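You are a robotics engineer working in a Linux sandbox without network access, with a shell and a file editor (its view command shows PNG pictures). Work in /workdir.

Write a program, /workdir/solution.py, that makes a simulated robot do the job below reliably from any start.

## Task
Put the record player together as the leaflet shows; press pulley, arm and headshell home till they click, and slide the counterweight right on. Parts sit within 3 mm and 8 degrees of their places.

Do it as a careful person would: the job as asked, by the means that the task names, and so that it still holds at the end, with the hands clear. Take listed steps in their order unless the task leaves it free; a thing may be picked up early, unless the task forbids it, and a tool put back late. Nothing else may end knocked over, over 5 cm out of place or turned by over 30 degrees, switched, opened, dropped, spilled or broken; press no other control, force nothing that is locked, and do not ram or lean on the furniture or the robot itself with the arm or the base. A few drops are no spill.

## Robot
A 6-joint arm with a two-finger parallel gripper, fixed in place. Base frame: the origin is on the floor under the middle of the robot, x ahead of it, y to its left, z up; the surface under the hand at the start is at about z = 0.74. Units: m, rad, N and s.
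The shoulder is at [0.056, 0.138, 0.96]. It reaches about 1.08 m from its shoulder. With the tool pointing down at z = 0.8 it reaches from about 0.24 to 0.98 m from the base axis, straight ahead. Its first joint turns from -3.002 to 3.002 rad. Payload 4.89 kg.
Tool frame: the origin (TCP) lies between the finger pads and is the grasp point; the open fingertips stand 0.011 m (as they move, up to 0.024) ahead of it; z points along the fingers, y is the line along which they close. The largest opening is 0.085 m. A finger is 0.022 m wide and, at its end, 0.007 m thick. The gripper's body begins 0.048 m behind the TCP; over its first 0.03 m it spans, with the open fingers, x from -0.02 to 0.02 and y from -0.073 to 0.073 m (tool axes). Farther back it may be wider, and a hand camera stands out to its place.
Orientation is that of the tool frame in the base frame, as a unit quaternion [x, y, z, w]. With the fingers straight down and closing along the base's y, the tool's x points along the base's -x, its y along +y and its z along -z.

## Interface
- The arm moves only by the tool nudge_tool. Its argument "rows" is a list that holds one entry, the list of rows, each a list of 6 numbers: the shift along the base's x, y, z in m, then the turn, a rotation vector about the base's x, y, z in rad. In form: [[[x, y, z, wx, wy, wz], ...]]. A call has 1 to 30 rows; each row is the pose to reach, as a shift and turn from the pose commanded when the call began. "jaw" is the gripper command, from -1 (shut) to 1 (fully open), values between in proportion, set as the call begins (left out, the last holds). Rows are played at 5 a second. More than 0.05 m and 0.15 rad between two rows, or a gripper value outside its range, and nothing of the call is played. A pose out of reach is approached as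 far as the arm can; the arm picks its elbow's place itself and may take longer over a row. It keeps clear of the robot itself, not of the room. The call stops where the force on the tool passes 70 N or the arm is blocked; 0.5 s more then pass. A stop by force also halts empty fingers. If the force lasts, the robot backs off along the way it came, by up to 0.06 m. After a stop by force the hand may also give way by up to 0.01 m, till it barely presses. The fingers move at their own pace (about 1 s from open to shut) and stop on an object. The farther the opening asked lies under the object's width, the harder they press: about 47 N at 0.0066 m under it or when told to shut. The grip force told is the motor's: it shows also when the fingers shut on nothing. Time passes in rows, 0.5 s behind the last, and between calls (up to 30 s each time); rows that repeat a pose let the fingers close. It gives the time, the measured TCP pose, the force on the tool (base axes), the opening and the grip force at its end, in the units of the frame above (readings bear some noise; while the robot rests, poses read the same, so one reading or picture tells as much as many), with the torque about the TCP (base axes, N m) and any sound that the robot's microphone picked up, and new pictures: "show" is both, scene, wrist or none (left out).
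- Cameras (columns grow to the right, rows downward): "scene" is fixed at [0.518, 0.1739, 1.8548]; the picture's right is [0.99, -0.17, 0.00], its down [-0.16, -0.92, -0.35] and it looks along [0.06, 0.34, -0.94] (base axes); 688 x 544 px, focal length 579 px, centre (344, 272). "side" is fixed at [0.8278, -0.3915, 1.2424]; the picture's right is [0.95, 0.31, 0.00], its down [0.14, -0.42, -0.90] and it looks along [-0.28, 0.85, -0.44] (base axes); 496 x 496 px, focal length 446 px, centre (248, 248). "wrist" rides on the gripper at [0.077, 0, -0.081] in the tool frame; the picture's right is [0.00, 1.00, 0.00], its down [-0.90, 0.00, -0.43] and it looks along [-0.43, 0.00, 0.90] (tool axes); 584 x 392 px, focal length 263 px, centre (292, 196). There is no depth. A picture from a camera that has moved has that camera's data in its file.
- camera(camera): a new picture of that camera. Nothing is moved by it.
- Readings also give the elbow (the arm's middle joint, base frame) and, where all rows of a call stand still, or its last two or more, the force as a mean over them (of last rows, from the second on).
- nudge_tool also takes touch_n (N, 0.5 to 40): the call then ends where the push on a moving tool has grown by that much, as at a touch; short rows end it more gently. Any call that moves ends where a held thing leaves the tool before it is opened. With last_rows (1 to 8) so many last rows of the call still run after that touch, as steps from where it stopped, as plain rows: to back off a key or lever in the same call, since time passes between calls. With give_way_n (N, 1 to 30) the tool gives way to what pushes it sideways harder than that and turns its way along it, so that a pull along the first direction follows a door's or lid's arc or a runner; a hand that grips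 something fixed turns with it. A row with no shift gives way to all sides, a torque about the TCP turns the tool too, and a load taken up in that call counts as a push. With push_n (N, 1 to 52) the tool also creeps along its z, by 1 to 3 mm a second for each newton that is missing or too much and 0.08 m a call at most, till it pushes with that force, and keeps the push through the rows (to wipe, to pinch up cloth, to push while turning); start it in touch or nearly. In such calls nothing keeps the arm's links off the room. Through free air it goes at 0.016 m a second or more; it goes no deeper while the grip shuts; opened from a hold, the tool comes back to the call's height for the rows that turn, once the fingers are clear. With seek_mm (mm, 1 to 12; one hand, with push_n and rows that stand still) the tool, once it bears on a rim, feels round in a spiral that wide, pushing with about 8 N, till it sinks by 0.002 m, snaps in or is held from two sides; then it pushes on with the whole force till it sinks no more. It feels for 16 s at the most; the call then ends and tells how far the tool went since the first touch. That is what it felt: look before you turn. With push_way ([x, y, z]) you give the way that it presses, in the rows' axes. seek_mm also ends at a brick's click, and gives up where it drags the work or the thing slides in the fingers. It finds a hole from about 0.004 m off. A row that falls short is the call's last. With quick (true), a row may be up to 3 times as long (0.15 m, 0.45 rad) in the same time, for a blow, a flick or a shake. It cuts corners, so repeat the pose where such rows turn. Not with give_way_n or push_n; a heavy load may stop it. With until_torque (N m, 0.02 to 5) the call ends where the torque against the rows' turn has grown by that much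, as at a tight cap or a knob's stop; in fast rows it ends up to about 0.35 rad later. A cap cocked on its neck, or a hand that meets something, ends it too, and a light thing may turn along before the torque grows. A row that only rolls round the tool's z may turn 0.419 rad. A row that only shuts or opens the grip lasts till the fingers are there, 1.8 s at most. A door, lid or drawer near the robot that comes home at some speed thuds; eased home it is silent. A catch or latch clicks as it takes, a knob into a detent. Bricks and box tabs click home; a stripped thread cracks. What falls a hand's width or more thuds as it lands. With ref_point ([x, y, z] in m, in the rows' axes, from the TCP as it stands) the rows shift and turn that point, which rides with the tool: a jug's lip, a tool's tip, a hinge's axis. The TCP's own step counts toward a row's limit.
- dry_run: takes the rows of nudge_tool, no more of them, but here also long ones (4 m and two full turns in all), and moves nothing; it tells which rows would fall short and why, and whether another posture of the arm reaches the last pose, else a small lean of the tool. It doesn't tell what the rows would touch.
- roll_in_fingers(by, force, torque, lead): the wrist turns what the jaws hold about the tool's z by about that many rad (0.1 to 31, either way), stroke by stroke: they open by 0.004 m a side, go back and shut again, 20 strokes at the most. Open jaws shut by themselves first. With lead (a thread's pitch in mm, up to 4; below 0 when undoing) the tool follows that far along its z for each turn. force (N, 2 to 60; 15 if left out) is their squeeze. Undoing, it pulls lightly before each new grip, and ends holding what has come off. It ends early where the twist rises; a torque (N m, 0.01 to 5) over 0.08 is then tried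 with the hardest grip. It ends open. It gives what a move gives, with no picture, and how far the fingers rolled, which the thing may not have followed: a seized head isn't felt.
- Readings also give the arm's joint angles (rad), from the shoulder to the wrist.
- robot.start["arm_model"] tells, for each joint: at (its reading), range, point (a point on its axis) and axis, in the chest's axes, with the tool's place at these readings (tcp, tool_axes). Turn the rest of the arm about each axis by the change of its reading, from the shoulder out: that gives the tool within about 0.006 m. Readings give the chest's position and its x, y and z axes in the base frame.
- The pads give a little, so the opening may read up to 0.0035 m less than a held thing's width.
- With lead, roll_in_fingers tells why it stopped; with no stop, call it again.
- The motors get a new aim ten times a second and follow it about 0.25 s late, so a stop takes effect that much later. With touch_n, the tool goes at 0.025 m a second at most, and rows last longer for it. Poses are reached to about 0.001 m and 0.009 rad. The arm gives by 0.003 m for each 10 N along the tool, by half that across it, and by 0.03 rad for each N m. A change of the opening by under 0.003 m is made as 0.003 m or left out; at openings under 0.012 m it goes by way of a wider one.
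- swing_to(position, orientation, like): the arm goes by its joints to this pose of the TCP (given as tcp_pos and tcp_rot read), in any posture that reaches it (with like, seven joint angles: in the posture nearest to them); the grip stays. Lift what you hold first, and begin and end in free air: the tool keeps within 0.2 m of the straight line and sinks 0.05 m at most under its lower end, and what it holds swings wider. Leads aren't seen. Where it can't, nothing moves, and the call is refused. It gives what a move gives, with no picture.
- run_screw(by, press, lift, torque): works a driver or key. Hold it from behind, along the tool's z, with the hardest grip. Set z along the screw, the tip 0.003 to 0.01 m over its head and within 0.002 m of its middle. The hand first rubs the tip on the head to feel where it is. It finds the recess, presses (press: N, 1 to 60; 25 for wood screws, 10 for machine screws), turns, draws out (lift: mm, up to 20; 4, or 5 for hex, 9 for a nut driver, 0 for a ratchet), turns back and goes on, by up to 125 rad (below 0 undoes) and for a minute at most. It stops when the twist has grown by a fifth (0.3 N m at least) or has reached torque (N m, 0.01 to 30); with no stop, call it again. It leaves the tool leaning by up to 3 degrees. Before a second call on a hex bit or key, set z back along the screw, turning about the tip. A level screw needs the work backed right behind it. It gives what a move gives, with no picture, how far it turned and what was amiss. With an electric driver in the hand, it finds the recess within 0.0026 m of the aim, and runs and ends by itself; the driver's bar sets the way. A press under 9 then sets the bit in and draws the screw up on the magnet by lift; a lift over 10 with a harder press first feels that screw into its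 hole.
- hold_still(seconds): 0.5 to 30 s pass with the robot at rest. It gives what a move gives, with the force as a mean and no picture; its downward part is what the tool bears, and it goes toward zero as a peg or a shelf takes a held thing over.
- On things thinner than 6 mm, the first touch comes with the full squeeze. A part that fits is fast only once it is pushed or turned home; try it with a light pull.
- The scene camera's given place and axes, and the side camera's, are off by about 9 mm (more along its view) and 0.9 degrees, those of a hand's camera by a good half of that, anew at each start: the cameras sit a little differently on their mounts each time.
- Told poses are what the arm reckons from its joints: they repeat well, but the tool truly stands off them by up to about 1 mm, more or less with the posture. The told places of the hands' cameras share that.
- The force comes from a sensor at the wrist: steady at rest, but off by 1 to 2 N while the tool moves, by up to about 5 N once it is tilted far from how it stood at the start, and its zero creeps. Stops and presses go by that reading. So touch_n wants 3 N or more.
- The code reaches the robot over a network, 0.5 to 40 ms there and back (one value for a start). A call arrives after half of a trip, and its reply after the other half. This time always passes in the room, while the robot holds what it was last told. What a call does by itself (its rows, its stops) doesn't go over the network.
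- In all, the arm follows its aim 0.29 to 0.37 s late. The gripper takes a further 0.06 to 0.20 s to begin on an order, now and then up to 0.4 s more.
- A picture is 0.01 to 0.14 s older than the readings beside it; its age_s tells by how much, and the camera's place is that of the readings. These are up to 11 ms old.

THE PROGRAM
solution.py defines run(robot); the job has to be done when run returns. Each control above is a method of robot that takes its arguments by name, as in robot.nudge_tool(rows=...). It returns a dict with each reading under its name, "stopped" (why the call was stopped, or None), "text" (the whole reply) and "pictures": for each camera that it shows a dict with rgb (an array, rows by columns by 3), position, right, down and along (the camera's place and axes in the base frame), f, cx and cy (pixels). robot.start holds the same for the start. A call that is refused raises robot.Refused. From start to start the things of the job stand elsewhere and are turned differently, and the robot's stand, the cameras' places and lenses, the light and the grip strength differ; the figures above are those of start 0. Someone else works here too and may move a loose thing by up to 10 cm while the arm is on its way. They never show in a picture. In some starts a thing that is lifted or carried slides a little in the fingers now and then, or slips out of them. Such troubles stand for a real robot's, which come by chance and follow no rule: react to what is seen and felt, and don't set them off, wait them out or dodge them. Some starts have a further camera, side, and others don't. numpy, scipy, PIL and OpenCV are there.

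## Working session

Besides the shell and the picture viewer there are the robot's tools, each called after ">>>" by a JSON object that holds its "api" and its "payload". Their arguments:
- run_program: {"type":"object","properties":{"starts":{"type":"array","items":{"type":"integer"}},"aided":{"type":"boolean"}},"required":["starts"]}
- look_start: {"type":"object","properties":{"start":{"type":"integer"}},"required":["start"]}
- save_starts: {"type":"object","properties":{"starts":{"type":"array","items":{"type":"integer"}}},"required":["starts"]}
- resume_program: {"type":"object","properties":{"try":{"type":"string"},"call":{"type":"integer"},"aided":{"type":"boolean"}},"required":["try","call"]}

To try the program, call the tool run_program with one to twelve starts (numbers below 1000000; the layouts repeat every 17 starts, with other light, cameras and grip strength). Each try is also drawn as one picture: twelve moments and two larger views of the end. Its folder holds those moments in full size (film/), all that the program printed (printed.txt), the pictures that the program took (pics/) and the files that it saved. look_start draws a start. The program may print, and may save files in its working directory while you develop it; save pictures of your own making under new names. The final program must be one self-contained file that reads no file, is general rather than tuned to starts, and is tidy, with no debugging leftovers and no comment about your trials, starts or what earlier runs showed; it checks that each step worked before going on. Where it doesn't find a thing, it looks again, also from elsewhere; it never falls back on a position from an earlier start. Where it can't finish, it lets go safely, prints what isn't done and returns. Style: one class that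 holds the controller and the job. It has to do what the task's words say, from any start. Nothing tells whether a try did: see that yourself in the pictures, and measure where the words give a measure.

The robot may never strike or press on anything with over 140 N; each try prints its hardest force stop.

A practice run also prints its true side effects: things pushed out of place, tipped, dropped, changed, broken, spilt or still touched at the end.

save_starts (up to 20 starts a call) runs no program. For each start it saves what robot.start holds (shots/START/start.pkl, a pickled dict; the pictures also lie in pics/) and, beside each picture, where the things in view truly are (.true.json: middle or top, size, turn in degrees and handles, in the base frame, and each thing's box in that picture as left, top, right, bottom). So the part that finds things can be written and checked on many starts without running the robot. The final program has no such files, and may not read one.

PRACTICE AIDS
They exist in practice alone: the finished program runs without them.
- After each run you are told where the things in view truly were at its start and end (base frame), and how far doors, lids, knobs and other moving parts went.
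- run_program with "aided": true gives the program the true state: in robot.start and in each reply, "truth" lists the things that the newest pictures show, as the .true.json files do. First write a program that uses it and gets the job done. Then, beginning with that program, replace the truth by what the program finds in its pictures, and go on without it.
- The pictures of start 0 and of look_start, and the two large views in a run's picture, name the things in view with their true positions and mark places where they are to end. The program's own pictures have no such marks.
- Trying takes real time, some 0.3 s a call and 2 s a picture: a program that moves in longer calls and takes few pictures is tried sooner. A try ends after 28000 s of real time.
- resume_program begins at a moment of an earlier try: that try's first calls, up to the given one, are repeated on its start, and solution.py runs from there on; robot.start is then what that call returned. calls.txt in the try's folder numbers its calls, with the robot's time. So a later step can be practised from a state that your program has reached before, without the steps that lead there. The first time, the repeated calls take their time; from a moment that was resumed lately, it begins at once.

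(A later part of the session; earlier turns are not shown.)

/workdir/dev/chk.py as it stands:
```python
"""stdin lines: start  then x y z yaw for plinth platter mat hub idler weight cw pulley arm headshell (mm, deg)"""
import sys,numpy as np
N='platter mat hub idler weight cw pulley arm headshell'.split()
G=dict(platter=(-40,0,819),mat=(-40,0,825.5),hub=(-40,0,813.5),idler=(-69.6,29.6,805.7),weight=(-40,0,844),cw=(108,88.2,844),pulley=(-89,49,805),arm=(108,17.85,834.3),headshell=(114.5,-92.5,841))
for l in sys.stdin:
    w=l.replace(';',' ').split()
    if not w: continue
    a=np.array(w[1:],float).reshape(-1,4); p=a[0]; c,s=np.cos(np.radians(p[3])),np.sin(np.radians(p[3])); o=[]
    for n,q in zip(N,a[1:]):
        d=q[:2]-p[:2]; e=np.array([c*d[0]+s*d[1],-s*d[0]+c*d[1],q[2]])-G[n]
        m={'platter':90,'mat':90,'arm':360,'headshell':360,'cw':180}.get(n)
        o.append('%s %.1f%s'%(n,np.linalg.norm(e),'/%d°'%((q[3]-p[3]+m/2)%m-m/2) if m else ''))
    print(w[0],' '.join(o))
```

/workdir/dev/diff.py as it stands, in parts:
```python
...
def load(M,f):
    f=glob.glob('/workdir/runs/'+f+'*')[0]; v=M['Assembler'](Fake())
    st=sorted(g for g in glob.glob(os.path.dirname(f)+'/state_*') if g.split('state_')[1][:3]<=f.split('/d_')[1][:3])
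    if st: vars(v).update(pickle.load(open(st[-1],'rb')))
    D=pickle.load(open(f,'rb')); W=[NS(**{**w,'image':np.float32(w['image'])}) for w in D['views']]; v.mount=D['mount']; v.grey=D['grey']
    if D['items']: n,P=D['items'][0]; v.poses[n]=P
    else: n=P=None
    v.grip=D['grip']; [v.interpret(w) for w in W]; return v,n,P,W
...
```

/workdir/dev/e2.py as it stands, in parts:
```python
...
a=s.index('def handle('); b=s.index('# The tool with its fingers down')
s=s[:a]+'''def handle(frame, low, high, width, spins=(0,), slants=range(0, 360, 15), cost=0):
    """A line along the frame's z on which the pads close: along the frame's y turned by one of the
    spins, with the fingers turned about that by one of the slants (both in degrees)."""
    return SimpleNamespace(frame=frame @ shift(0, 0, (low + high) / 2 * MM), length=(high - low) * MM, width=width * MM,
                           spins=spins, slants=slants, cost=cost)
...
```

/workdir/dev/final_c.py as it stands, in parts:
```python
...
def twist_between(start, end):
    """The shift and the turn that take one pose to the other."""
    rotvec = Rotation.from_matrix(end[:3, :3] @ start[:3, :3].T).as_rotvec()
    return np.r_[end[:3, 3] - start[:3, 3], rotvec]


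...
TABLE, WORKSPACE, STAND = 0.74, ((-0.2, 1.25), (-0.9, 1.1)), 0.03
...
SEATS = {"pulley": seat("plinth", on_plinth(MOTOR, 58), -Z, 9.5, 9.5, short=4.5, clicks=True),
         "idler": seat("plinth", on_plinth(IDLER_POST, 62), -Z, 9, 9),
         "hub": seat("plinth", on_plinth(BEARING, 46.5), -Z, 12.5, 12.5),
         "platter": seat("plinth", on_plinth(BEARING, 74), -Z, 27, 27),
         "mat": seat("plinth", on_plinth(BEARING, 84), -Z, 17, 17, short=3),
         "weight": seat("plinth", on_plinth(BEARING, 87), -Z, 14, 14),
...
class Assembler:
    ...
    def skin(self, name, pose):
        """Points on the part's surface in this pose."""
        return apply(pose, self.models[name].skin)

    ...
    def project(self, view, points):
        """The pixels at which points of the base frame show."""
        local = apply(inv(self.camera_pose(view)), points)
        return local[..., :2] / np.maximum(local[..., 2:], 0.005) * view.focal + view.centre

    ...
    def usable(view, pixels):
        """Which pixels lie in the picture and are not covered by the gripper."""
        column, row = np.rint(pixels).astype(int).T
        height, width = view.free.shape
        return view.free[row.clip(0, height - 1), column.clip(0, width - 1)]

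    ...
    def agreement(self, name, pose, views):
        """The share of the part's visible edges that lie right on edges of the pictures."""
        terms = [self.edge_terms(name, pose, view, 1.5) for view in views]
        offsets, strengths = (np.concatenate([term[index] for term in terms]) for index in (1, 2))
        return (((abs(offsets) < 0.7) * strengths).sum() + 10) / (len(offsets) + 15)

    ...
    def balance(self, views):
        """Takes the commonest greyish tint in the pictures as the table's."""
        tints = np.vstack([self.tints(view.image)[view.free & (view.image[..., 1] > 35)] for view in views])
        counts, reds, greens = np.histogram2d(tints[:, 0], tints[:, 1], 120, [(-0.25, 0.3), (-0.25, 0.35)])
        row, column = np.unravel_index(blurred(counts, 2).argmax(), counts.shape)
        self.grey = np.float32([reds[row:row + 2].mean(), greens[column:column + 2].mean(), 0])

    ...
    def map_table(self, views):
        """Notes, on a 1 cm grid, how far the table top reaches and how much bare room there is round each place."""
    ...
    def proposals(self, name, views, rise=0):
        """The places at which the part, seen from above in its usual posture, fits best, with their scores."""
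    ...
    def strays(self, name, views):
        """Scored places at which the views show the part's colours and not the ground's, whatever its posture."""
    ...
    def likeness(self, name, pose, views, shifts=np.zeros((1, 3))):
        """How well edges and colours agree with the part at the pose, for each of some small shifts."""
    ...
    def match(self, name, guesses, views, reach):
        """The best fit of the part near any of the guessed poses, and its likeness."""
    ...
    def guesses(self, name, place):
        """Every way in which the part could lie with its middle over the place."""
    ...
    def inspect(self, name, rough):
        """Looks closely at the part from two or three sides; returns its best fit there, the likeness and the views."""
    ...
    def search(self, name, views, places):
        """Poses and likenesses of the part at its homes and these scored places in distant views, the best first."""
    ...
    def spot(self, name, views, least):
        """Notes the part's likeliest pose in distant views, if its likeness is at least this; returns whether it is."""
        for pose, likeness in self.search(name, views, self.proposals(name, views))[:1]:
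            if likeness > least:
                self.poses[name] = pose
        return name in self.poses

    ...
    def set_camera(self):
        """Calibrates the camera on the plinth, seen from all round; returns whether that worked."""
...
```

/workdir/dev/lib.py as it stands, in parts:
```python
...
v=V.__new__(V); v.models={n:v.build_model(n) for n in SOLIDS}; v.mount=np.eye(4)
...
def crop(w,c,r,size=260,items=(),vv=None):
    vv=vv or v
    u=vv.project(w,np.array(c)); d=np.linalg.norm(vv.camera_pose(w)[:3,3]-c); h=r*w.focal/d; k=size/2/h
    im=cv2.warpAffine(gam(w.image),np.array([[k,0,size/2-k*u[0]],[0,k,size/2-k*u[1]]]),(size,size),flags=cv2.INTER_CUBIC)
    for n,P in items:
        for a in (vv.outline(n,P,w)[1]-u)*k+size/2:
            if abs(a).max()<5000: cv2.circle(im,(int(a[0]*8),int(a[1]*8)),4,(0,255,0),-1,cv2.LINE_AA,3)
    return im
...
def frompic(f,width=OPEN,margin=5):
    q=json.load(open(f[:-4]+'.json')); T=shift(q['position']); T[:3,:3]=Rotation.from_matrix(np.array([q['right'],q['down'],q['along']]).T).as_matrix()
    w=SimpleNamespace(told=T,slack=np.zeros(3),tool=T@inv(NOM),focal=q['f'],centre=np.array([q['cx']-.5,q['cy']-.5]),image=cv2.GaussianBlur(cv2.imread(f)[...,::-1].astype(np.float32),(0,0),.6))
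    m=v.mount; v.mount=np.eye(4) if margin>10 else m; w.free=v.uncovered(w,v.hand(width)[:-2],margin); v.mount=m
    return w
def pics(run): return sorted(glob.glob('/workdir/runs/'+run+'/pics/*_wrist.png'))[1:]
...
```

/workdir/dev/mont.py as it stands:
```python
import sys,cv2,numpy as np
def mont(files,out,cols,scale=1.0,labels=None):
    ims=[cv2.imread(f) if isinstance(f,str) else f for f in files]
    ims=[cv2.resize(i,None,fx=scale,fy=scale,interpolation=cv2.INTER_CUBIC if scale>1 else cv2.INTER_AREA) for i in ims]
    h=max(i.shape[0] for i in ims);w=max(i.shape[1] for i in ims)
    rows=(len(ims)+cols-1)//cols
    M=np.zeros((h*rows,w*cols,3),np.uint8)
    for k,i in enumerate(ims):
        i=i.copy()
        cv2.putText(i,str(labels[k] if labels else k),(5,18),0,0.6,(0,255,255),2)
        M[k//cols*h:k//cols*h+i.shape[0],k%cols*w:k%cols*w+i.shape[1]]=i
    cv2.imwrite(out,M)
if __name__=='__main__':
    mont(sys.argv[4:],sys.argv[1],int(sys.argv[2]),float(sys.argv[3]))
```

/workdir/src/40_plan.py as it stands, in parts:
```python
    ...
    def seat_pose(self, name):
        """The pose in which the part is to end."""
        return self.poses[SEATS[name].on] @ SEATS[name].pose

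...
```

```bash
cd /workdir; md5sum solution.py dev/final_c.py; python3 dev/chk.py <<'E'
329 512 16 793 174; 551 11 819 174; 552 11 825 174; 552 11 813 65; 578 -21 806 -97; 551 11 844 7; 396 -61 844 174; 595 -42 805 -159; 403 9 834 174; 407 119 841 174
331 514 564 793 -55; 492 596 819 -55; 491 596 825 -55; 492 596 813 44; 499 637 806 5; 492 597 844 -42; 649 526 844 -55; 503 665 805 6; 591 486 834 -55; 505 417 841 -55
332 524 472 793 -48; 498 502 819 -48; 498 502 825 -138; 498 502 813 40; 500 544 806 27; 497 502 844 -23; 662 451 844 -48; 501 571 805 16; 610 404 834 -48; 533 325 841 -48
333 463 424 793 -132; 489 454 819 -132; 489 454 825 -132; 490 454 813 -137; 531 456 806 -45; 489 455 844 62; 456 285 844 -132; 559 457 805 -165; 403 332 834 -132; 317 401 841 -132
E
ls runs/031_start330/film; awk '$2>740 && $2<900' runs/031_start330/calls.txt | tr '\n' ';'
```

```text
d38dcbdadf1207fa11402ddc53e237a0  solution.py
d38dcbdadf1207fa11402ddc53e237a0  dev/final_c.py
329 platter 1.1/0° mat 1.0/0° hub 1.0 idler 0.4 weight 1.1 cw 0.8/0° pulley 0.4 arm 0.7/0° headshell 1.2/0°
331 platter 1.2/0° mat 0.9/0° hub 1.3 idler 1.2 weight 1.0 cw 0.8/0° pulley 0.1 arm 0.6/0° headshell 1.1/0°
332 platter 0.8/0° mat 1.0/0° hub 1.0 idler 0.8 weight 0.4 cw 0.3/0° pulley 0.2 arm 0.6/0° headshell 1.1/0°
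333 platter 0.8/0° mat 1.0/0° hub 0.6 idler 0.6 weight 1.5 cw 0.4/0° pulley 0.4 arm 1.1/0° headshell 0.7/0°
00_0s.png
01_42s.png
02_124s.png
03_179s.png
04_250s.png
05_359s.png
06_550s.png
07_763s.png
08_998s.png
09_1172s.png
10_1371s.png
11_1567s.png
378 745.9 s nudge_tool;379 745.9 s camera;380 748.5 s nudge_tool;381 748.6 s camera;382 751.0 s nudge_tool;383 751.0 s camera;384 757.5 s nudge_tool;385 757.6 s camera;386 760.2 s nudge_tool;387 760.2 s camera;388 762.6 s nudge_tool;389 762.7 s camera;390 770.3 s nudge_tool;391 771.3 s nudge_tool;392 771.3 s camera;393 774.6 s nudge_tool;394 774.6 s camera;395 777.9 s nudge_tool;396 777.9 s camera;397 781.1 s nudge_tool;398 781.2 s camera;399 784.4 s nudge_tool;400 784.4 s camera;401 787.7 s nudge_tool;402 787.7 s camera;403 791.2 s nudge_tool;404 791.2 s camera;405 794.7 s nudge_tool;406 794.7 s camera;407 798.1 s nudge_tool;408 798.2 s camera;409 801.6 s nudge_tool;410 801.6 s camera;411 805.1 s nudge_tool;412 805.1 s camera;413 808.6 s nudge_tool;414 808.6 s camera;415 828.6 s nudge_tool;416 830.7 s nudge_tool;417 830.7 s camera;418 833.3 s nudge_tool;419 833.4 s camera;420 835.8 s nudge_tool;421 835.8 s camera;422 841.3 s nudge_tool;423 841.3 s camera;424 844.0 s nudge_tool;425 844.0 s camera;426 846.4 s nudge_tool;427 846.4 s camera;428 851.3 s nudge_tool;429 851.3 s camera;430 854.0 s nudge_tool;431 854.0 s camera;432 856.4 s nudge_tool;433 856.4 s camera;434 861.8 s nudge_tool;435 861.8 s camera;436 864.3 s nudge_tool;437 864.3 s camera;438 866.5 s nudge_tool;439 866.5 s camera;440 872.8 s nudge_tool;441 873.6 s nudge_tool;442 873.6 s camera;443 876.3 s nudge_tool;444 876.3 s camera;445 878.7 s nudge_tool;446 878.7 s camera;447 883.0 s nudge_tool;448 883.0 s camera;449 885.6 s nudge_tool;450 885.6 s camera;451 888.1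 s nudge_tool;452 888.1 s camera;453 893.8 s nudge_tool;454 893.9 s camera;455 896.5 s nudge_tool;456 896.5 s camera;457 899.0 s nudge_tool;458 899.0 s camera;
```

View /workdir/runs/031_start330/film.png

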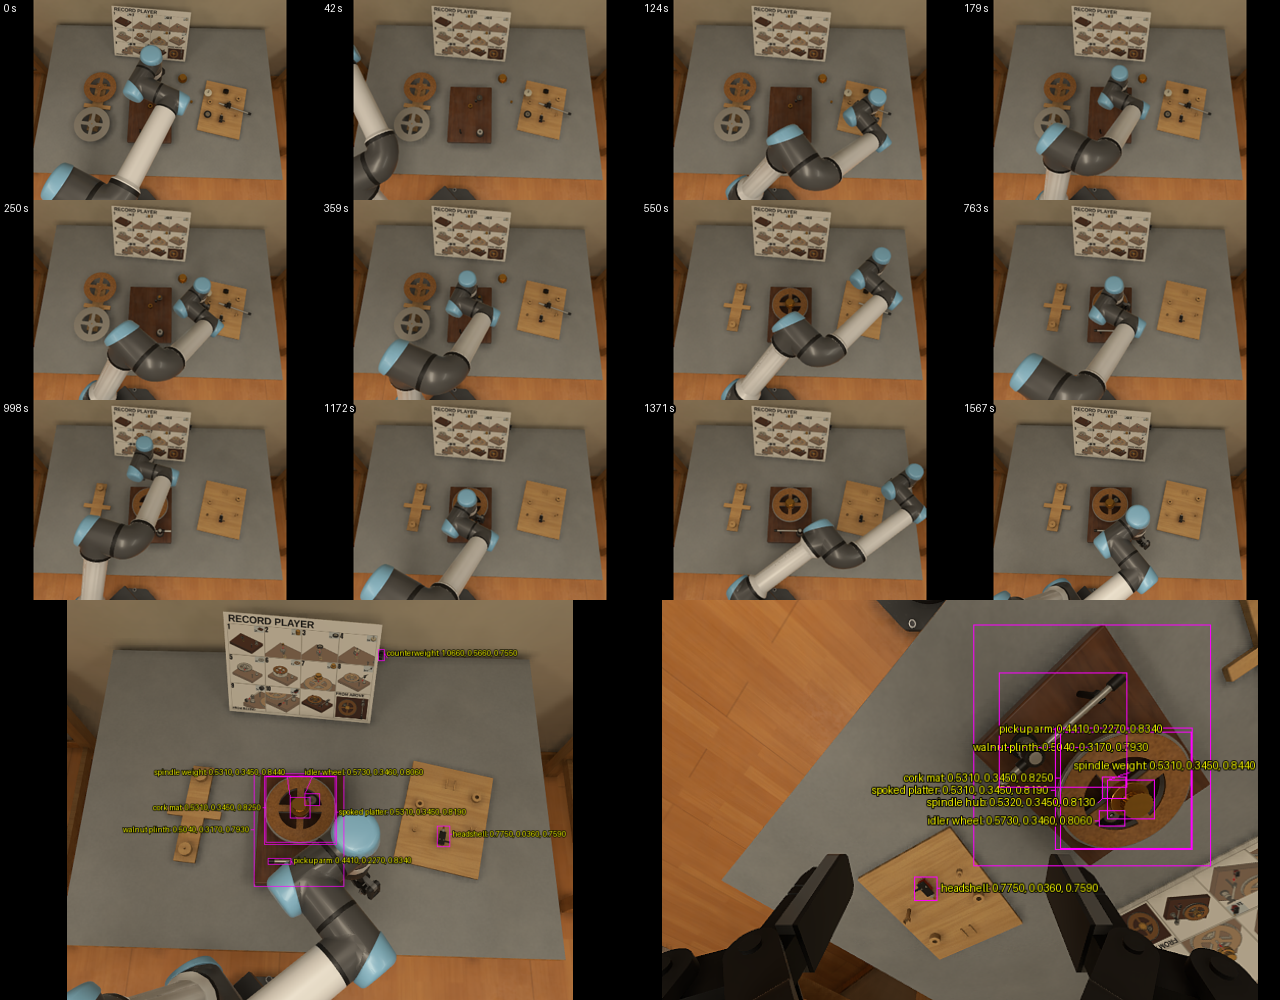

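```bash
cd /workdir; awk '$2>660 && $2<746' runs/031_start330/calls.txt | tr '\n' ';'; echo; python3 - <<'E'
import glob,cv2,json,numpy as np
fs=sorted(glob.glob('runs/031_start330/pics/*_wrist.png'))
calls=[l.split() for l in open('runs/031_start330/calls.txt') if 'camera' in l]
print(len(fs),len(calls))
sel=[(f,c) for f,c in zip(fs[1:],calls) if 680<float(c[1])<752]
ims=[]
for f,c in sel:
    q=json.load(open(f[:-4]+'.json')); print(f[-13:],c[:2],np.round(q['position'],3))
    im=cv2.resize(((cv2.imread(f)/255.)**.7*255).astype(np.uint8),(390,262),interpolation=cv2.INTER_AREA); cv2.putText(im,c[0]+' '+c[1],(5,18),0,.6,(0,255,255),2); ims.append(im)
while len(ims)%4: ims.append(0*ims[0])
cv2.imwrite('dev/a.png',np.vstack([np.hstack(ims[i:i+4]) for i in range(0,len(ims),4)]))
E
```

```text
334 660.9 s nudge_tool;335 662.2 s nudge_tool;336 662.2 s camera;337 664.8 s nudge_tool;338 664.9 s camera;339 669.3 s nudge_tool;340 671.7 s nudge_tool;341 671.8 s camera;342 673.8 s nudge_tool;343 673.8 s camera;344 676.1 s nudge_tool;345 679.1 s nudge_tool;346 680.7 s nudge_tool;347 682.0 s nudge_tool;348 686.0 s nudge_tool;349 687.5 s hold_still;350 688.4 s nudge_tool;351 690.4 s nudge_tool;352 692.6 s nudge_tool;353 692.7 s camera;354 695.3 s nudge_tool;355 695.4 s camera;356 697.8 s nudge_tool;357 697.8 s camera;358 701.3 s nudge_tool;359 701.3 s camera;360 703.9 s nudge_tool;361 704.0 s camera;362 706.6 s nudge_tool;363 706.6 s camera;364 709.3 s nudge_tool;365 709.3 s camera;366 723.0 s nudge_tool;367 723.0 s camera;368 725.7 s nudge_tool;369 725.7 s camera;370 728.1 s nudge_tool;371 728.2 s camera;372 733.3 s nudge_tool;373 733.3 s camera;374 735.9 s nudge_tool;375 736.0 s camera;376 738.4 s nudge_tool;377 738.4 s camera;378 745.9 s nudge_tool;379 745.9 s camera;
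316 315
395_wrist.png ['353', '692.7'] [0.68  0.226 0.914]
397_wrist.png ['355', '695.4'] [0.714 0.09  0.914]
399_wrist.png ['357', '697.8'] [0.656 0.147 0.914]
401_wrist.png ['359', '701.3'] [0.676 0.235 1.034]
403_wrist.png ['361', '704.0'] [0.714 0.08  1.033]
405_wrist.png ['363', '706.6'] [0.558 0.041 1.033]
407_wrist.png ['365', '709.3'] [0.52  0.196 1.034]
410_wrist.png ['367', '723.0'] [0.459 0.116 0.976]
412_wrist.png ['369', '725.7'] [0.399 0.242 0.977]
414_wrist.png ['371', '728.2'] [0.391 0.16  0.976]
416_wrist.png ['373', '733.3'] [0.571 0.253 0.986]
418_wrist.png ['375', '736.0'] [0.494 0.37  0.987]
420_wrist.png ['377', '738.4'] [0.497 0.288 0.986]
422_wrist.png ['379', '745.9'] [0.716 0.107 0.912]
424_wrist.png ['381', '748.6'] [ 0.725 -0.034  0.912]
426_wrist.png ['383', '751.0'] [0.679 0.034 0.911]
```

View /workdir/dev/a.png

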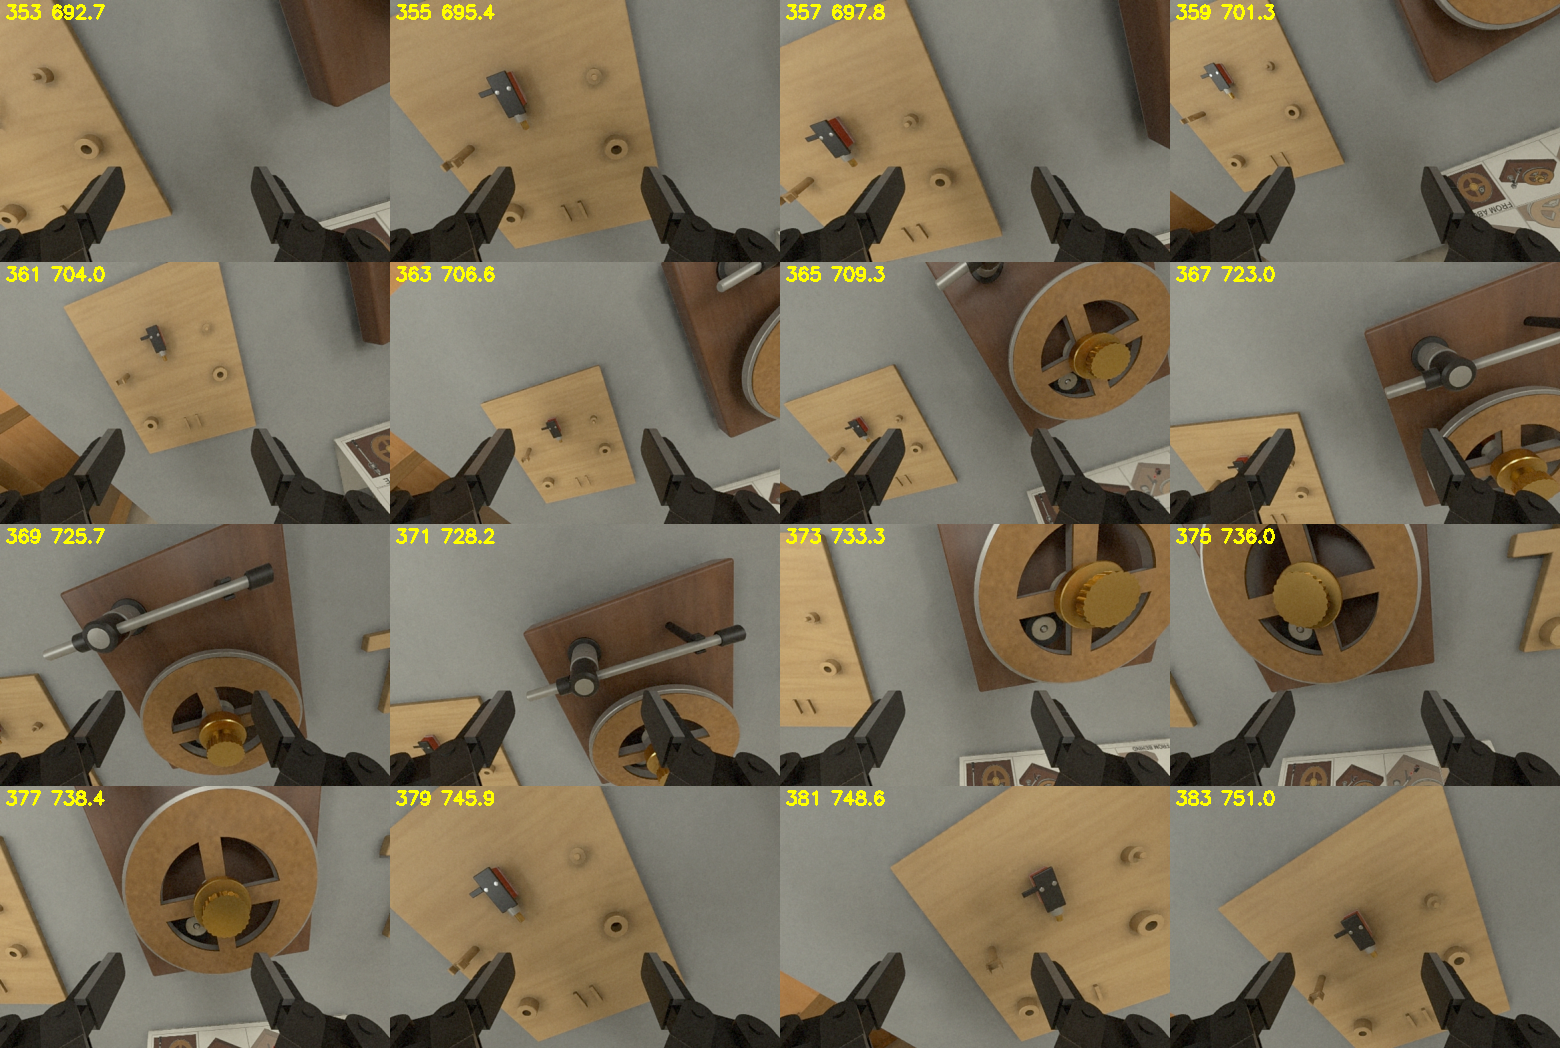

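```bash
cd /workdir; python3 - <<'E'
import glob,cv2,json,numpy as np
fs=sorted(glob.glob('runs/031_start330/pics/*_wrist.png'))
calls=[l.split() for l in open('runs/031_start330/calls.txt') if 'camera' in l]
last=0; out=[]
for f,c in zip(fs[1:],calls):
    t=float(c[1])
    if t>690:
        q=json.load(open(f[:-4]+'.json')); p=np.array(q['position']); a=np.array(q['along']); g=p+a*(.755-p[2])/a[2]
        if t-last>3.9: out.append('%s t%.0f gap%.0f z%.2f at(%.2f,%.2f)'%(c[0],t,t-last,p[2],*g[:2]))
    last=t
print('\n'.join(out))
E
```

```text
353 t693 gap19 z0.91 at(0.75,0.24)
367 t723 gap14 z0.98 at(0.56,0.16)
373 t733 gap5 z0.99 at(0.66,0.31)
379 t746 gap8 z0.91 at(0.79,0.11)
385 t758 gap7 z0.99 at(0.62,0.27)
392 t771 gap9 z1.24 at(0.19,0.55)
417 t831 gap22 z0.98 at(0.49,0.28)
423 t841 gap6 z0.94 at(0.64,0.47)
429 t851 gap5 z0.91 at(0.79,0.11)
435 t862 gap5 z0.90 at(0.96,0.05)
442 t874 gap7 z0.99 at(0.58,0.33)
448 t883 gap4 z0.96 at(0.48,0.30)
454 t894 gap6 z0.95 at(0.74,0.35)
466 t915 gap7 z1.09 at(0.07,0.63)
489 t970 gap20 z0.97 at(0.50,0.29)
501 t989 gap5 z0.99 at(0.61,0.38)
525 t1026 gap6 z0.98 at(0.51,0.24)
531 t1034 gap4 z0.95 at(0.69,0.38)
539 t1045 gap5 z0.91 at(0.75,0.24)
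553 t1076 gap14 z0.97 at(0.55,0.15)
559 t1087 gap6 z0.91 at(0.79,0.11)
565 t1099 gap7 z0.99 at(0.66,0.34)
572 t1114 gap10 z1.24 at(0.20,0.55)
597 t1172 gap21 z0.98 at(0.49,0.28)
603 t1184 gap6 z0.91 at(0.79,0.11)
609 t1196 gap7 z0.91 at(0.72,0.36)
628 t1222 gap6 z0.90 at(0.97,0.04)
636 t1236 gap9 z0.89 at(0.96,0.04)
642 t1246 gap5 z1.01 at(0.99,0.04)
650 t1268 gap16 z0.91 at(0.95,0.12)
657 t1285 gap12 z1.24 at(0.20,0.55)
682 t1344 gap22 z0.98 at(0.49,0.29)
688 t1355 gap5 z0.99 at(0.61,0.38)
695 t1366 gap6 z0.90 at(0.96,0.06)
707 t1386 gap6 z0.99 at(0.58,0.34)
713 t1395 gap5 z0.99 at(0.54,0.40)
719 t1407 gap6 z0.94 at(0.71,0.38)
725 t1418 gap6 z0.90 at(0.43,0.50)
731 t1430 gap7 z1.09 at(0.07,0.63)
754 t1487 gap21 z0.98 at(0.50,0.28)
760 t1496 gap4 z0.97 at(0.55,0.17)
766 t1507 gap6 z0.95 at(0.73,0.36)
790 t1543 gap7 z0.98 at(0.51,0.24)
796 t1554 gap6 z0.95 at(0.69,0.40)
```

```bash
cd /workdir; python3 - <<'E'
import glob,cv2,json,numpy as np
fs=sorted(glob.glob('runs/031_start330/pics/*_wrist.png'))
calls=[l.split() for l in open('runs/031_start330/calls.txt') if 'camera' in l]
sel=[(f,c) for f,c in zip(fs[1:],calls) if 1215<float(c[1])<1252]
ims=[]
for f,c in sel[:12]:
    im=cv2.resize(((cv2.imread(f)/255.)**.7*255).astype(np.uint8),(390,262),interpolation=cv2.INTER_AREA); cv2.putText(im,c[0]+' '+c[1],(5,18),0,.6,(0,255,255),2); ims.append(im)
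while len(ims)%4: ims.append(0*ims[0])
cv2.imwrite('dev/a.png',np.vstack([np.hstack(ims[i:i+4]) for i in range(0,len(ims),4)]))
E
awk '$2>1215 && $2<1250' runs/031_start330/calls.txt | tr '\n' ';'
```

```text
624 1216.1 s nudge_tool;625 1216.1 s camera;626 1221.5 s nudge_tool;627 1222.4 s nudge_tool;628 1222.4 s camera;629 1224.9 s nudge_tool;630 1224.9 s camera;631 1227.1 s nudge_tool;632 1227.1 s camera;633 1233.3 s nudge_tool;634 1234.2 s nudge_tool;635 1236.2 s nudge_tool;636 1236.2 s camera;637 1238.7 s nudge_tool;638 1238.7 s camera;639 1240.9 s nudge_tool;640 1240.9 s camera;641 1245.7 s nudge_tool;642 1245.7 s camera;643 1248.2 s nudge_tool;644 1248.2 s camera;
```

View /workdir/dev/a.png

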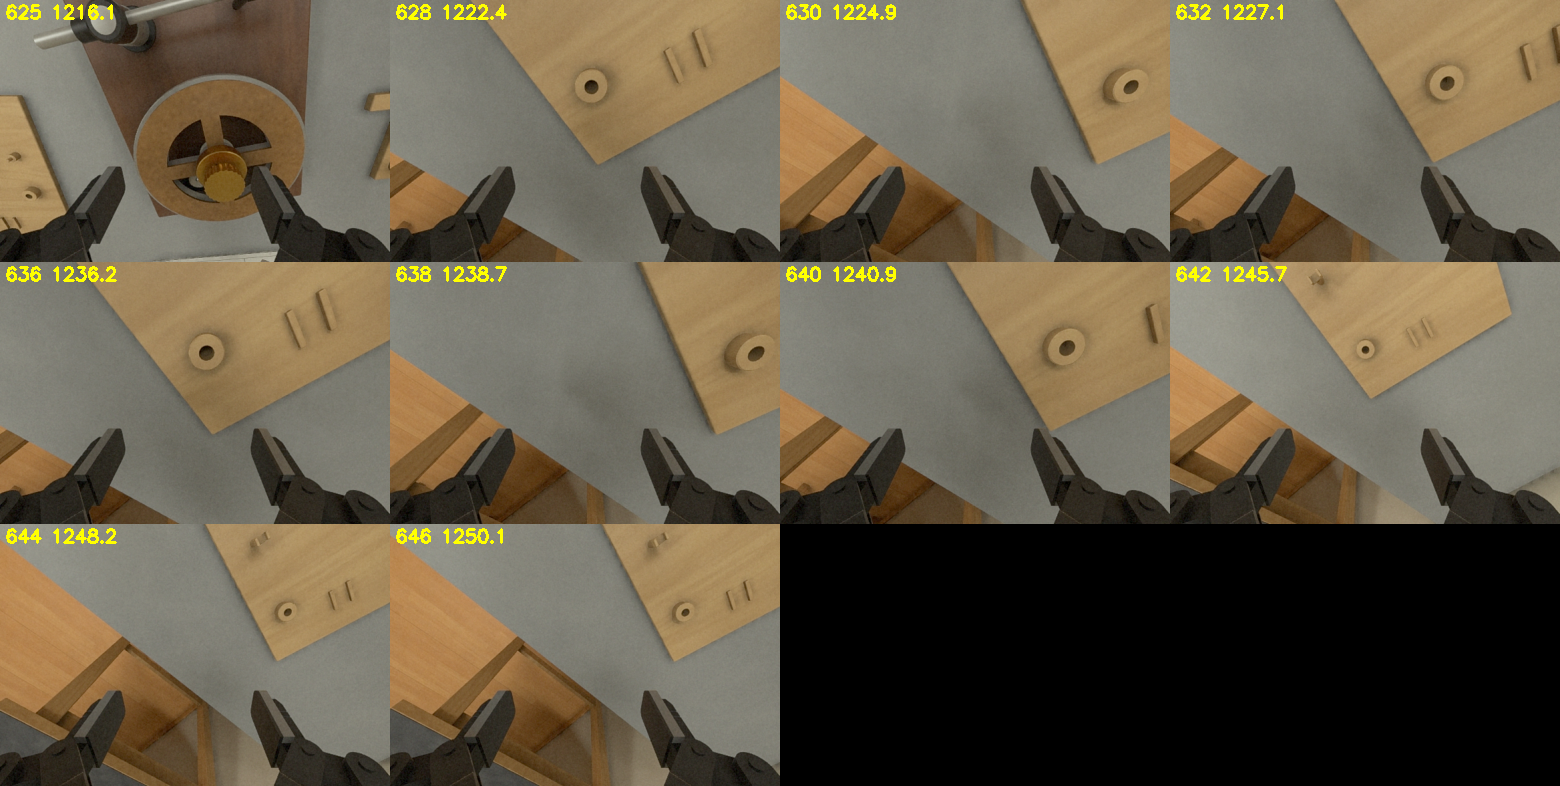

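```bash
cd /workdir/dev; export OMP_NUM_THREADS=1 OPENBLAS_NUM_THREADS=1; cat > t18.py <<'E'
from lib import *
run='031_start330'; fs=pics(run); calls=[int(l.split()[0]) for l in open('/workdir/runs/%s/calls.txt'%run) if 'camera' in l]
F=dict(zip(calls,fs)); v.chance=np.random.default_rng(0); v.calibrated=False
S=[frompic(f,margin=31) for f in fs[:12]]; v.balance(S); v.map_table(S)
print(v.spot('plinth',S,.4),v.spot('leaflet',S,.4))
C=[frompic(f,margin=31) for f in fs[12:18]]; v.look_from=lambda t:C; v.viewpoint=lambda *a,**k:None
print(v.set_camera(),twist_between(np.eye(4),v.mount)*1e3); v.spot('tray',S,.6)
pickle.dump({k:getattr(v,k) for k in('mount','grey','table','table_top','bare','poses')},open('s330.pk','wb'))
W=[frompic(F[c]) for c in (628,630,632)]
best=[]
for x in np.arange(.94,1.2,.03):
  for y in np.arange(-.08,.14,.03):
    try: P,l=v.match('counterweight',v.guesses('counterweight',np.array([x,y,.755])),W,.02)
    except ValueError: continue
    best.append((l,P))
best.sort(key=lambda p:-p[0])
for l,P in best[:5]:
    c,r=((P[:2,3]-np.array(WORKSPACE)[:,0])/.01).round().astype(int); print('%.2f'%l,P[:3,3],P[2,:3],'top',v.table_top[min(r,199),min(c,144)],[round(v.likeness('counterweight',P,[w])[0],2) for w in W],'agree %.2f'%v.agreement('counterweight',P,W))
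P=best[0][1]; mont([crop(w,P[:3,3],.06,400,[('counterweight',P)]) for w in W],'/workdir/dev/a.png',3,1,['']*3)
E
timeout 560 python3 t18.py
```

```text
True True
True [ 4.69  0.43 -0.81  9.42  0.81  1.92]
0.35 [ 1.14 -0.03  0.75] [-1.   -0.    0.08] top 0.75 [np.float64(0.1), np.float64(0.17), np.float64(0.13)] agree 0.40
0.34 [ 1.15 -0.03  0.75] [-1.   -0.    0.01] top 0.75 [np.float64(0.06), np.float64(0.15), np.float64(0.14)] agree 0.47
0.34 [ 1.15 -0.03  0.75] [-1.   -0.    0.01] top 0.75 [np.float64(0.06), np.float64(0.15), np.float64(0.14)] agree 0.47
0.33 [ 1.14 -0.03  0.75] [-1.   -0.    0.08] top 0.75 [np.float64(0.07), np.float64(0.15), np.float64(0.11)] agree 0.46
0.24 [0.92 0.05 0.76] [-0.    0.02  1.  ] top 1.0 [np.float64(0.23), np.float64(0.16), np.float64(0.22)] agree 0.26
```

```bash
cd /workdir/dev; export OMP_NUM_THREADS=1 OPENBLAS_NUM_THREADS=1; cat > t19.py <<'E'
from lib import *
run='031_start330'; fs=pics(run); calls=[int(l.split()[0]) for l in open('/workdir/runs/%s/calls.txt'%run) if 'camera' in l]
F=dict(zip(calls,fs)); v.chance=np.random.default_rng(0); vars(v).update(pickle.load(open('s330.pk','rb')))
S0=[frompic(f) for f in fs[:12]]; v.spot('leaflet',S0,.4); v.spot('headshell',S0,.5)
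for n in list(SEATS)[:7]: v.poses[n]=v.seat_pose(n); v.done.append(n)
v.brought=set(v.done); v.dropped={'counterweight'}; v.brought.add('counterweight'); n='counterweight'
i=calls.index(572); S=[frompic(f) for f in fs[i:i+12]]
places=v.strays(n,S)
for rise in (0,.045,.087): places+=v.proposals(n,S,rise)
R=v.search(n,S,places); W=[frompic(F[c]) for c in (628,630,632)]
for P,l in R: print('%.2f'%l,P[:3,3])
for P,l in R:
    if P[0,3]>.93:
        q=list(W); v.look_from=lambda t:[q.pop(0) for _ in t]; v.viewpoint=lambda *a,**k:np.eye(4); v.tool=np.eye(4)
        Q,m,_=v.inspect(n,P); c,r=((Q[:2,3]-np.array(WORKSPACE)[:,0])/.01).round().astype(int)
        print('from',P[:3,3],'->',Q[:3,3],Q[2,:3],'%.2f'%m,'top',v.table_top[min(r,199),min(c,144)],[round(float(v.likeness(n,Q,[w])[0]),2) for w in W],'agree %.2f'%v.agreement(n,Q,W),[v.usable(w,v.project(w,v.skin(n,Q))).mean().round(2) for w in W])
        if m>.45: mont([crop(w,Q[:3,3],.06,400,[(n,Q)]) for w in W],'/workdir/dev/a.png',3,1,['']*3)
E
timeout 560 python3 t19.py
```

```text
0.39 [0.47 0.2  0.8 ]
0.41 [0.36 0.51 0.75]
0.49 [0.77 0.04 0.76]
0.31 [0.52 0.38 0.84]
0.33 [0.29 0.6  0.75]
0.45 [0.7  0.88 0.76]
0.32 [0.53 0.3  0.83]
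0.31 [ 1.15 -0.02  0.75]
0.41 [0.36 0.51 0.75]
0.30 [0.48 0.34 0.84]
0.43 [0.57 0.48 0.8 ]
0.35 [0.24 0.49 0.76]
0.41 [0.57 0.48 0.8 ]
0.38 [0.56 0.49 0.8 ]
0.33 [0.29 0.6  0.75]
0.31 [0.67 0.38 0.8 ]
0.32 [0.23 0.47 0.75]
0.31 [0.67 0.38 0.8 ]
from [ 1.15 -0.02  0.75] -> [ 1.16 -0.03  0.74] [-0.6   0.08  0.8 ] 0.55 top 0.0 [0.34, 0.11, 0.13] agree 0.69 [np.float64(0.41), np.float64(0.52), np.float64(0.54)]
```

View /workdir/dev/a.png

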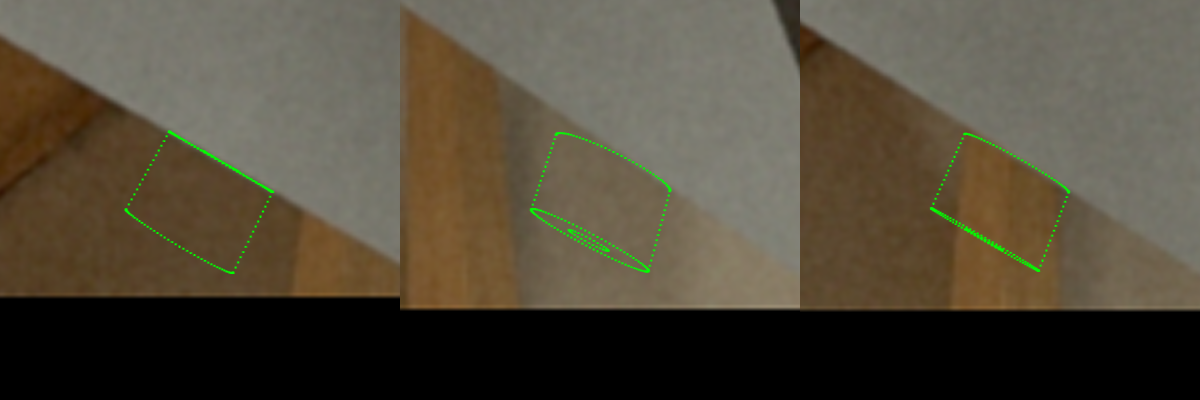

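```bash
cd /workdir; md5sum solution.py
```

```text
d38dcbdadf1207fa11402ddc53e237a0  solution.py
```

>>> {"api": "run_program", "payload": {"starts": [334,335,336,337,338,339]}}

```text
start 334: the program ran to its end; ended at 996 s after 502 calls; force stops 0; side effects: none; picture: runs/032_start334/film.png
truly, at the start (base frame, m): walnut plinth middle [0.626, -0.136, 0.793], turned 7.0 degrees; spoked platter middle [0.523, 0.255, 0.775], turned -101.0 degrees; cork mat middle [0.735, 0.213, 0.771], turned -101.0 degrees; spindle hub middle [0.432, -0.306, 0.767], turned -179.0 degrees; idler wheel middle [0.614, -0.368, 0.763], turned -92.0 degrees; spindle weight middle [0.723, -0.385, 0.767], turned -106.0 degrees; counterweight middle [0.766, -0.447, 0.766], turned -92.0 degrees; motor pulley middle [0.482, -0.31, 0.747], turned 21.0 degrees; pickup arm middle [0.721, -0.624, 0.754], turned -48.0 degrees; headshell middle [0.609, -0.449, 0.759], turned -92.0 degrees
truly, at the end (base frame, m): walnut plinth middle [0.626, -0.136, 0.793], turned 7.0 degrees; spoked platter middle [0.586, -0.141, 0.819], turned -173.0 degrees; cork mat middle [0.586, -0.141, 0.825], turned -173.0 degrees; spindle hub middle [0.586, -0.141, 0.813], turned -143.0 degrees; idler wheel middle [0.553, -0.116, 0.806], turned -89.0 degrees; spindle weight middle [0.586, -0.14, 0.844], turned -94.0 degrees; counterweight middle [0.722, -0.035, 0.844], turned 7.0 degrees; motor pulley middle [0.531, -0.099, 0.805], turned 44.0 degrees; pickup arm middle [0.731, -0.105, 0.834], turned 7.0 degrees; headshell middle [0.751, -0.213, 0.841], turned 7.0 degrees; peg stand middle [0.629, 0.234, 0.76], turned -101.0 degrees
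Setback: the arm slipped out of the fingers.
Setback: the arm slipped out of the fingers.
Setback: the headshell slipped out of the fingers.
Setback: the fingers did not close on the headshell as they should.
The record player is assembled.

start 335: the program ran to its end; ended at 768 s after 396 calls; force stops 0; side effects: none; picture: runs/032_start335/film.png
truly, at the start (base frame, m): walnut plinth middle [0.585, -0.049, 0.793], turned -2.0 degrees; spoked platter middle [0.53, 0.279, 0.775], turned -92.0 degrees; cork mat middle [0.746, 0.271, 0.771], turned -92.0 degrees; spindle hub middle [0.776, -0.537, 0.767], turned -86.0 degrees; idler wheel middle [0.606, -0.276, 0.763], turned -83.0 degrees; spindle weight middle [0.818, -0.251, 0.765], turned 167.0 degrees; counterweight middle [0.769, -0.331, 0.766], turned -83.0 degrees; motor pulley middle [0.416, -0.201, 0.747], turned 49.0 degrees; pickup arm middle [0.717, -0.413, 0.771], turned -83.0 degrees; headshell middle [0.614, -0.357, 0.759], turned -83.0 degrees; parts board middle [0.67, -0.343, 0.762], turned -83.0 degrees
truly, at the end (base frame, m): walnut plinth middle [0.585, -0.049, 0.793], turned -2.0 degrees; spoked platter middle [0.545, -0.048, 0.819], turned 178.0 degrees; cork mat middle [0.544, -0.047, 0.825], turned 178.0 degrees; spindle hub middle [0.545, -0.047, 0.813], turned -69.0 degrees; idler wheel middle [0.516, -0.017, 0.806], turned -92.0 degrees; spindle weight middle [0.544, -0.047, 0.844], turned 175.0 degrees; counterweight middle [0.696, 0.035, 0.844], turned -3.0 degrees; motor pulley middle [0.498, 0.004, 0.805], turned 78.0 degrees; pickup arm middle [0.693, -0.035, 0.834], turned -3.0 degrees; headshell middle [0.695, -0.145, 0.841], turned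 -3.0 degrees; peg stand middle [0.638, 0.275, 0.76], turned -92.0 degrees
The record player is assembled.

start 336: the program ran to its end; ended at 797 s after 400 calls; force stops 0; side effects: none; picture: runs/032_start336/film.png
truly, at the start (base frame, m): walnut plinth middle [0.458, -0.03, 0.793], turned -3.0 degrees; spoked platter middle [0.58, 0.319, 0.775], turned -94.0 degrees; cork mat middle [0.795, 0.305, 0.771], turned -94.0 degrees; spindle hub middle [0.679, -0.113, 0.767], turned -69.0 degrees; idler wheel middle [0.612, -0.273, 0.763], turned -86.0 degrees; spindle weight middle [0.806, -0.262, 0.767], turned -57.0 degrees; counterweight middle [0.772, -0.336, 0.766], turned -86.0 degrees; motor pulley middle [0.405, -0.204, 0.747], turned 45.0 degrees; pickup arm middle [0.704, -0.46, 0.758], turned -72.0 degrees; headshell middle [0.616, -0.354, 0.759], turned -86.0 degrees; record player leaflet middle [0.98, -0.052, 0.873], turned -89.0 degrees; parts board middle [0.673, -0.344, 0.762], turned -86.0 degrees
truly, at the end (base frame, m): walnut plinth middle [0.458, -0.03, 0.793], turned -3.0 degrees; spoked platter middle [0.418, -0.027, 0.819], turned 177.0 degrees; cork mat middle [0.418, -0.027, 0.825], turned 177.0 degrees; spindle hub middle [0.418, -0.027, 0.813], turned -57.0 degrees; idler wheel middle [0.39, 0.004, 0.806], turned -100.0 degrees; spindle weight middle [0.418, -0.027, 0.844], turned -63.0 degrees; counterweight middle [0.57, 0.052, 0.844], turned -3.0 degrees; pickup arm middle [0.567, -0.018, 0.834], turned -3.0 degrees; headshell middle [0.568, -0.128, 0.841], turned -3.0 degrees
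The record player is assembled.

start 337: the program ran to its end; ended at 1314 s after 618 calls; force stops 0; side effects: none; picture: runs/032_start337/film.png
truly, at the start (base frame, m): walnut plinth middle [0.426, -0.142, 0.793], turned 92.0 degrees; spoked platter middle [0.441, 0.22, 0.775], turned -90.0 degrees; cork mat middle [0.657, 0.221, 0.771], turned -90.0 degrees; spindle hub middle [0.788, -0.301, 0.767], turned -136.0 degrees; idler wheel middle [0.515, -0.429, 0.763], turned -79.0 degrees; spindle weight middle [0.732, -0.207, 0.757], turned -172.0 degrees; counterweight middle [0.681, -0.474, 0.766], turned -79.0 degrees; motor pulley middle [0.58, -0.217, 0.747], turned -73.0 degrees; pickup arm middle [0.745, -0.562, 0.758], turned -67.0 degrees; headshell middle [0.528, -0.509, 0.759], turned -79.0 degrees; parts board middle [0.583, -0.492, 0.762], turned -79.0 degrees
truly, at the end (base frame, m): walnut plinth middle [0.426, -0.142, 0.793], turned 92.0 degrees; spoked platter middle [0.428, -0.181, 0.819], turned -178.0 degrees; cork mat middle [0.428, -0.181, 0.825], turned -178.0 degrees; spindle hub middle [0.428, -0.181, 0.813], turned 50.0 degrees; idler wheel middle [0.399, -0.212, 0.806], turned -161.0 degrees; spindle weight middle [0.428, -0.181, 0.844], turned 167.0 degrees; counterweight middle [0.335, -0.036, 0.844], turned 91.0 degrees; pickup arm middle [0.405, -0.035, 0.834], turned 91.0 degrees; headshell middle [0.516, -0.026, 0.841], turned 91.0 degrees; peg stand middle [0.549, 0.22, 0.76], turned -90.0 degrees
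Setback: the hub slipped out of the fingers.
Setback: the arm slipped out of the fingers.
Setback: the counterweight is not where it was.
Setback: the headshell slipped out of the fingers.
The record player is assembled.

start 338: the program ran to its end; ended at 941 s after 454 calls; force stops 0; side effects: none; picture: runs/032_start338/film.png
truly, at the start (base frame, m): walnut plinth middle [0.619, -0.174, 0.793], turned 28.0 degrees; spoked platter middle [0.516, 0.127, 0.775], turned -94.0 degrees; cork mat middle [0.732, 0.114, 0.771], turned -94.0 degrees; spindle hub middle [0.9, -0.326, 0.767], turned 165.0 degrees; idler wheel middle [0.595, -0.41, 0.763], turned -90.0 degrees; spindle weight middle [0.688, -0.456, 0.767], turned -126.0 degrees; counterweight middle [0.75, -0.485, 0.766], turned -90.0 degrees; motor pulley middle [0.375, -0.331, 0.747], turned -63.0 degrees; pickup arm middle [0.69, -0.627, 0.754], turned -136.0 degrees; headshell middle [0.593, -0.492, 0.759], turned -90.0 degrees; peg stand middle [0.624, 0.121, 0.76], turned -94.0 degrees; record player leaflet middle [0.95, -0.061, 0.873], turned -90.0 degrees
truly, at the end (base frame, m): walnut plinth middle [0.619, -0.174, 0.793], turned 28.0 degrees; spoked platter middle [0.583, -0.193, 0.819], turned -152.0 degrees; cork mat middle [0.584, -0.193, 0.825], turned -152.0 degrees; spindle hub middle [0.584, -0.193, 0.813], turned 179.0 degrees; idler wheel middle [0.544, -0.18, 0.806], turned -51.0 degrees; spindle weight middle [0.583, -0.193, 0.844], turned -114.0 degrees; counterweight middle [0.674, -0.046, 0.844], turned 28.0 degrees; motor pulley middle [0.518, -0.172, 0.805], turned -35.0 degrees; pickup arm middle [0.707, -0.108, 0.834], turned 28.0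 degrees; headshell middle [0.765, -0.202, 0.841], turned 28.0 degrees; peg stand middle [0.624, 0.12, 0.76], turned -94.0 degrees
Setback: the arm slipped out of the fingers.
The record player is assembled.

start 339: the program ran to its end; ended at 783 s after 397 calls; force stops 0; side effects: none; picture: runs/032_start339/film.png
truly, at the start (base frame, m): walnut plinth middle [0.608, 0.351, 0.793], turned -46.0 degrees; spoked platter middle [0.382, 0.553, 0.775], turned -38.0 degrees; cork mat middle [0.514, 0.724, 0.771], turned -38.0 degrees; spindle hub middle [0.538, 0.133, 0.767], turned -53.0 degrees; idler wheel middle [0.75, 0.1, 0.763], turned -45.0 degrees; spindle weight middle [0.866, 0.211, 0.767], turned -45.0 degrees; counterweight middle [0.913, 0.156, 0.766], turned -45.0 degrees; motor pulley middle [0.503, 0.092, 0.747], turned 95.0 degrees; pickup arm middle [0.899, 0.077, 0.76], turned -59.0 degrees; headshell middle [0.806, 0.041, 0.759], turned -45.0 degrees; parts board middle [0.842, 0.086, 0.762], turned -45.0 degrees
truly, at the end (base frame, m): walnut plinth middle [0.608, 0.351, 0.793], turned -46.0 degrees; spoked platter middle [0.58, 0.38, 0.819], turned -46.0 degrees; cork mat middle [0.58, 0.38, 0.825], turned -46.0 degrees; spindle hub middle [0.58, 0.38, 0.813], turned 21.0 degrees; idler wheel middle [0.581, 0.421, 0.806], turned 43.0 degrees; spindle weight middle [0.58, 0.38, 0.844], turned -29.0 degrees; counterweight middle [0.746, 0.334, 0.844], turned -46.0 degrees; motor pulley middle [0.581, 0.449, 0.805], turned 137.0 degrees; pickup arm middle [0.695, 0.286, 0.834], turned -46.0 degrees; headshell middle [0.62, 0.205, 0.841], turned -46.0 degrees
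The record player is assembled.
```

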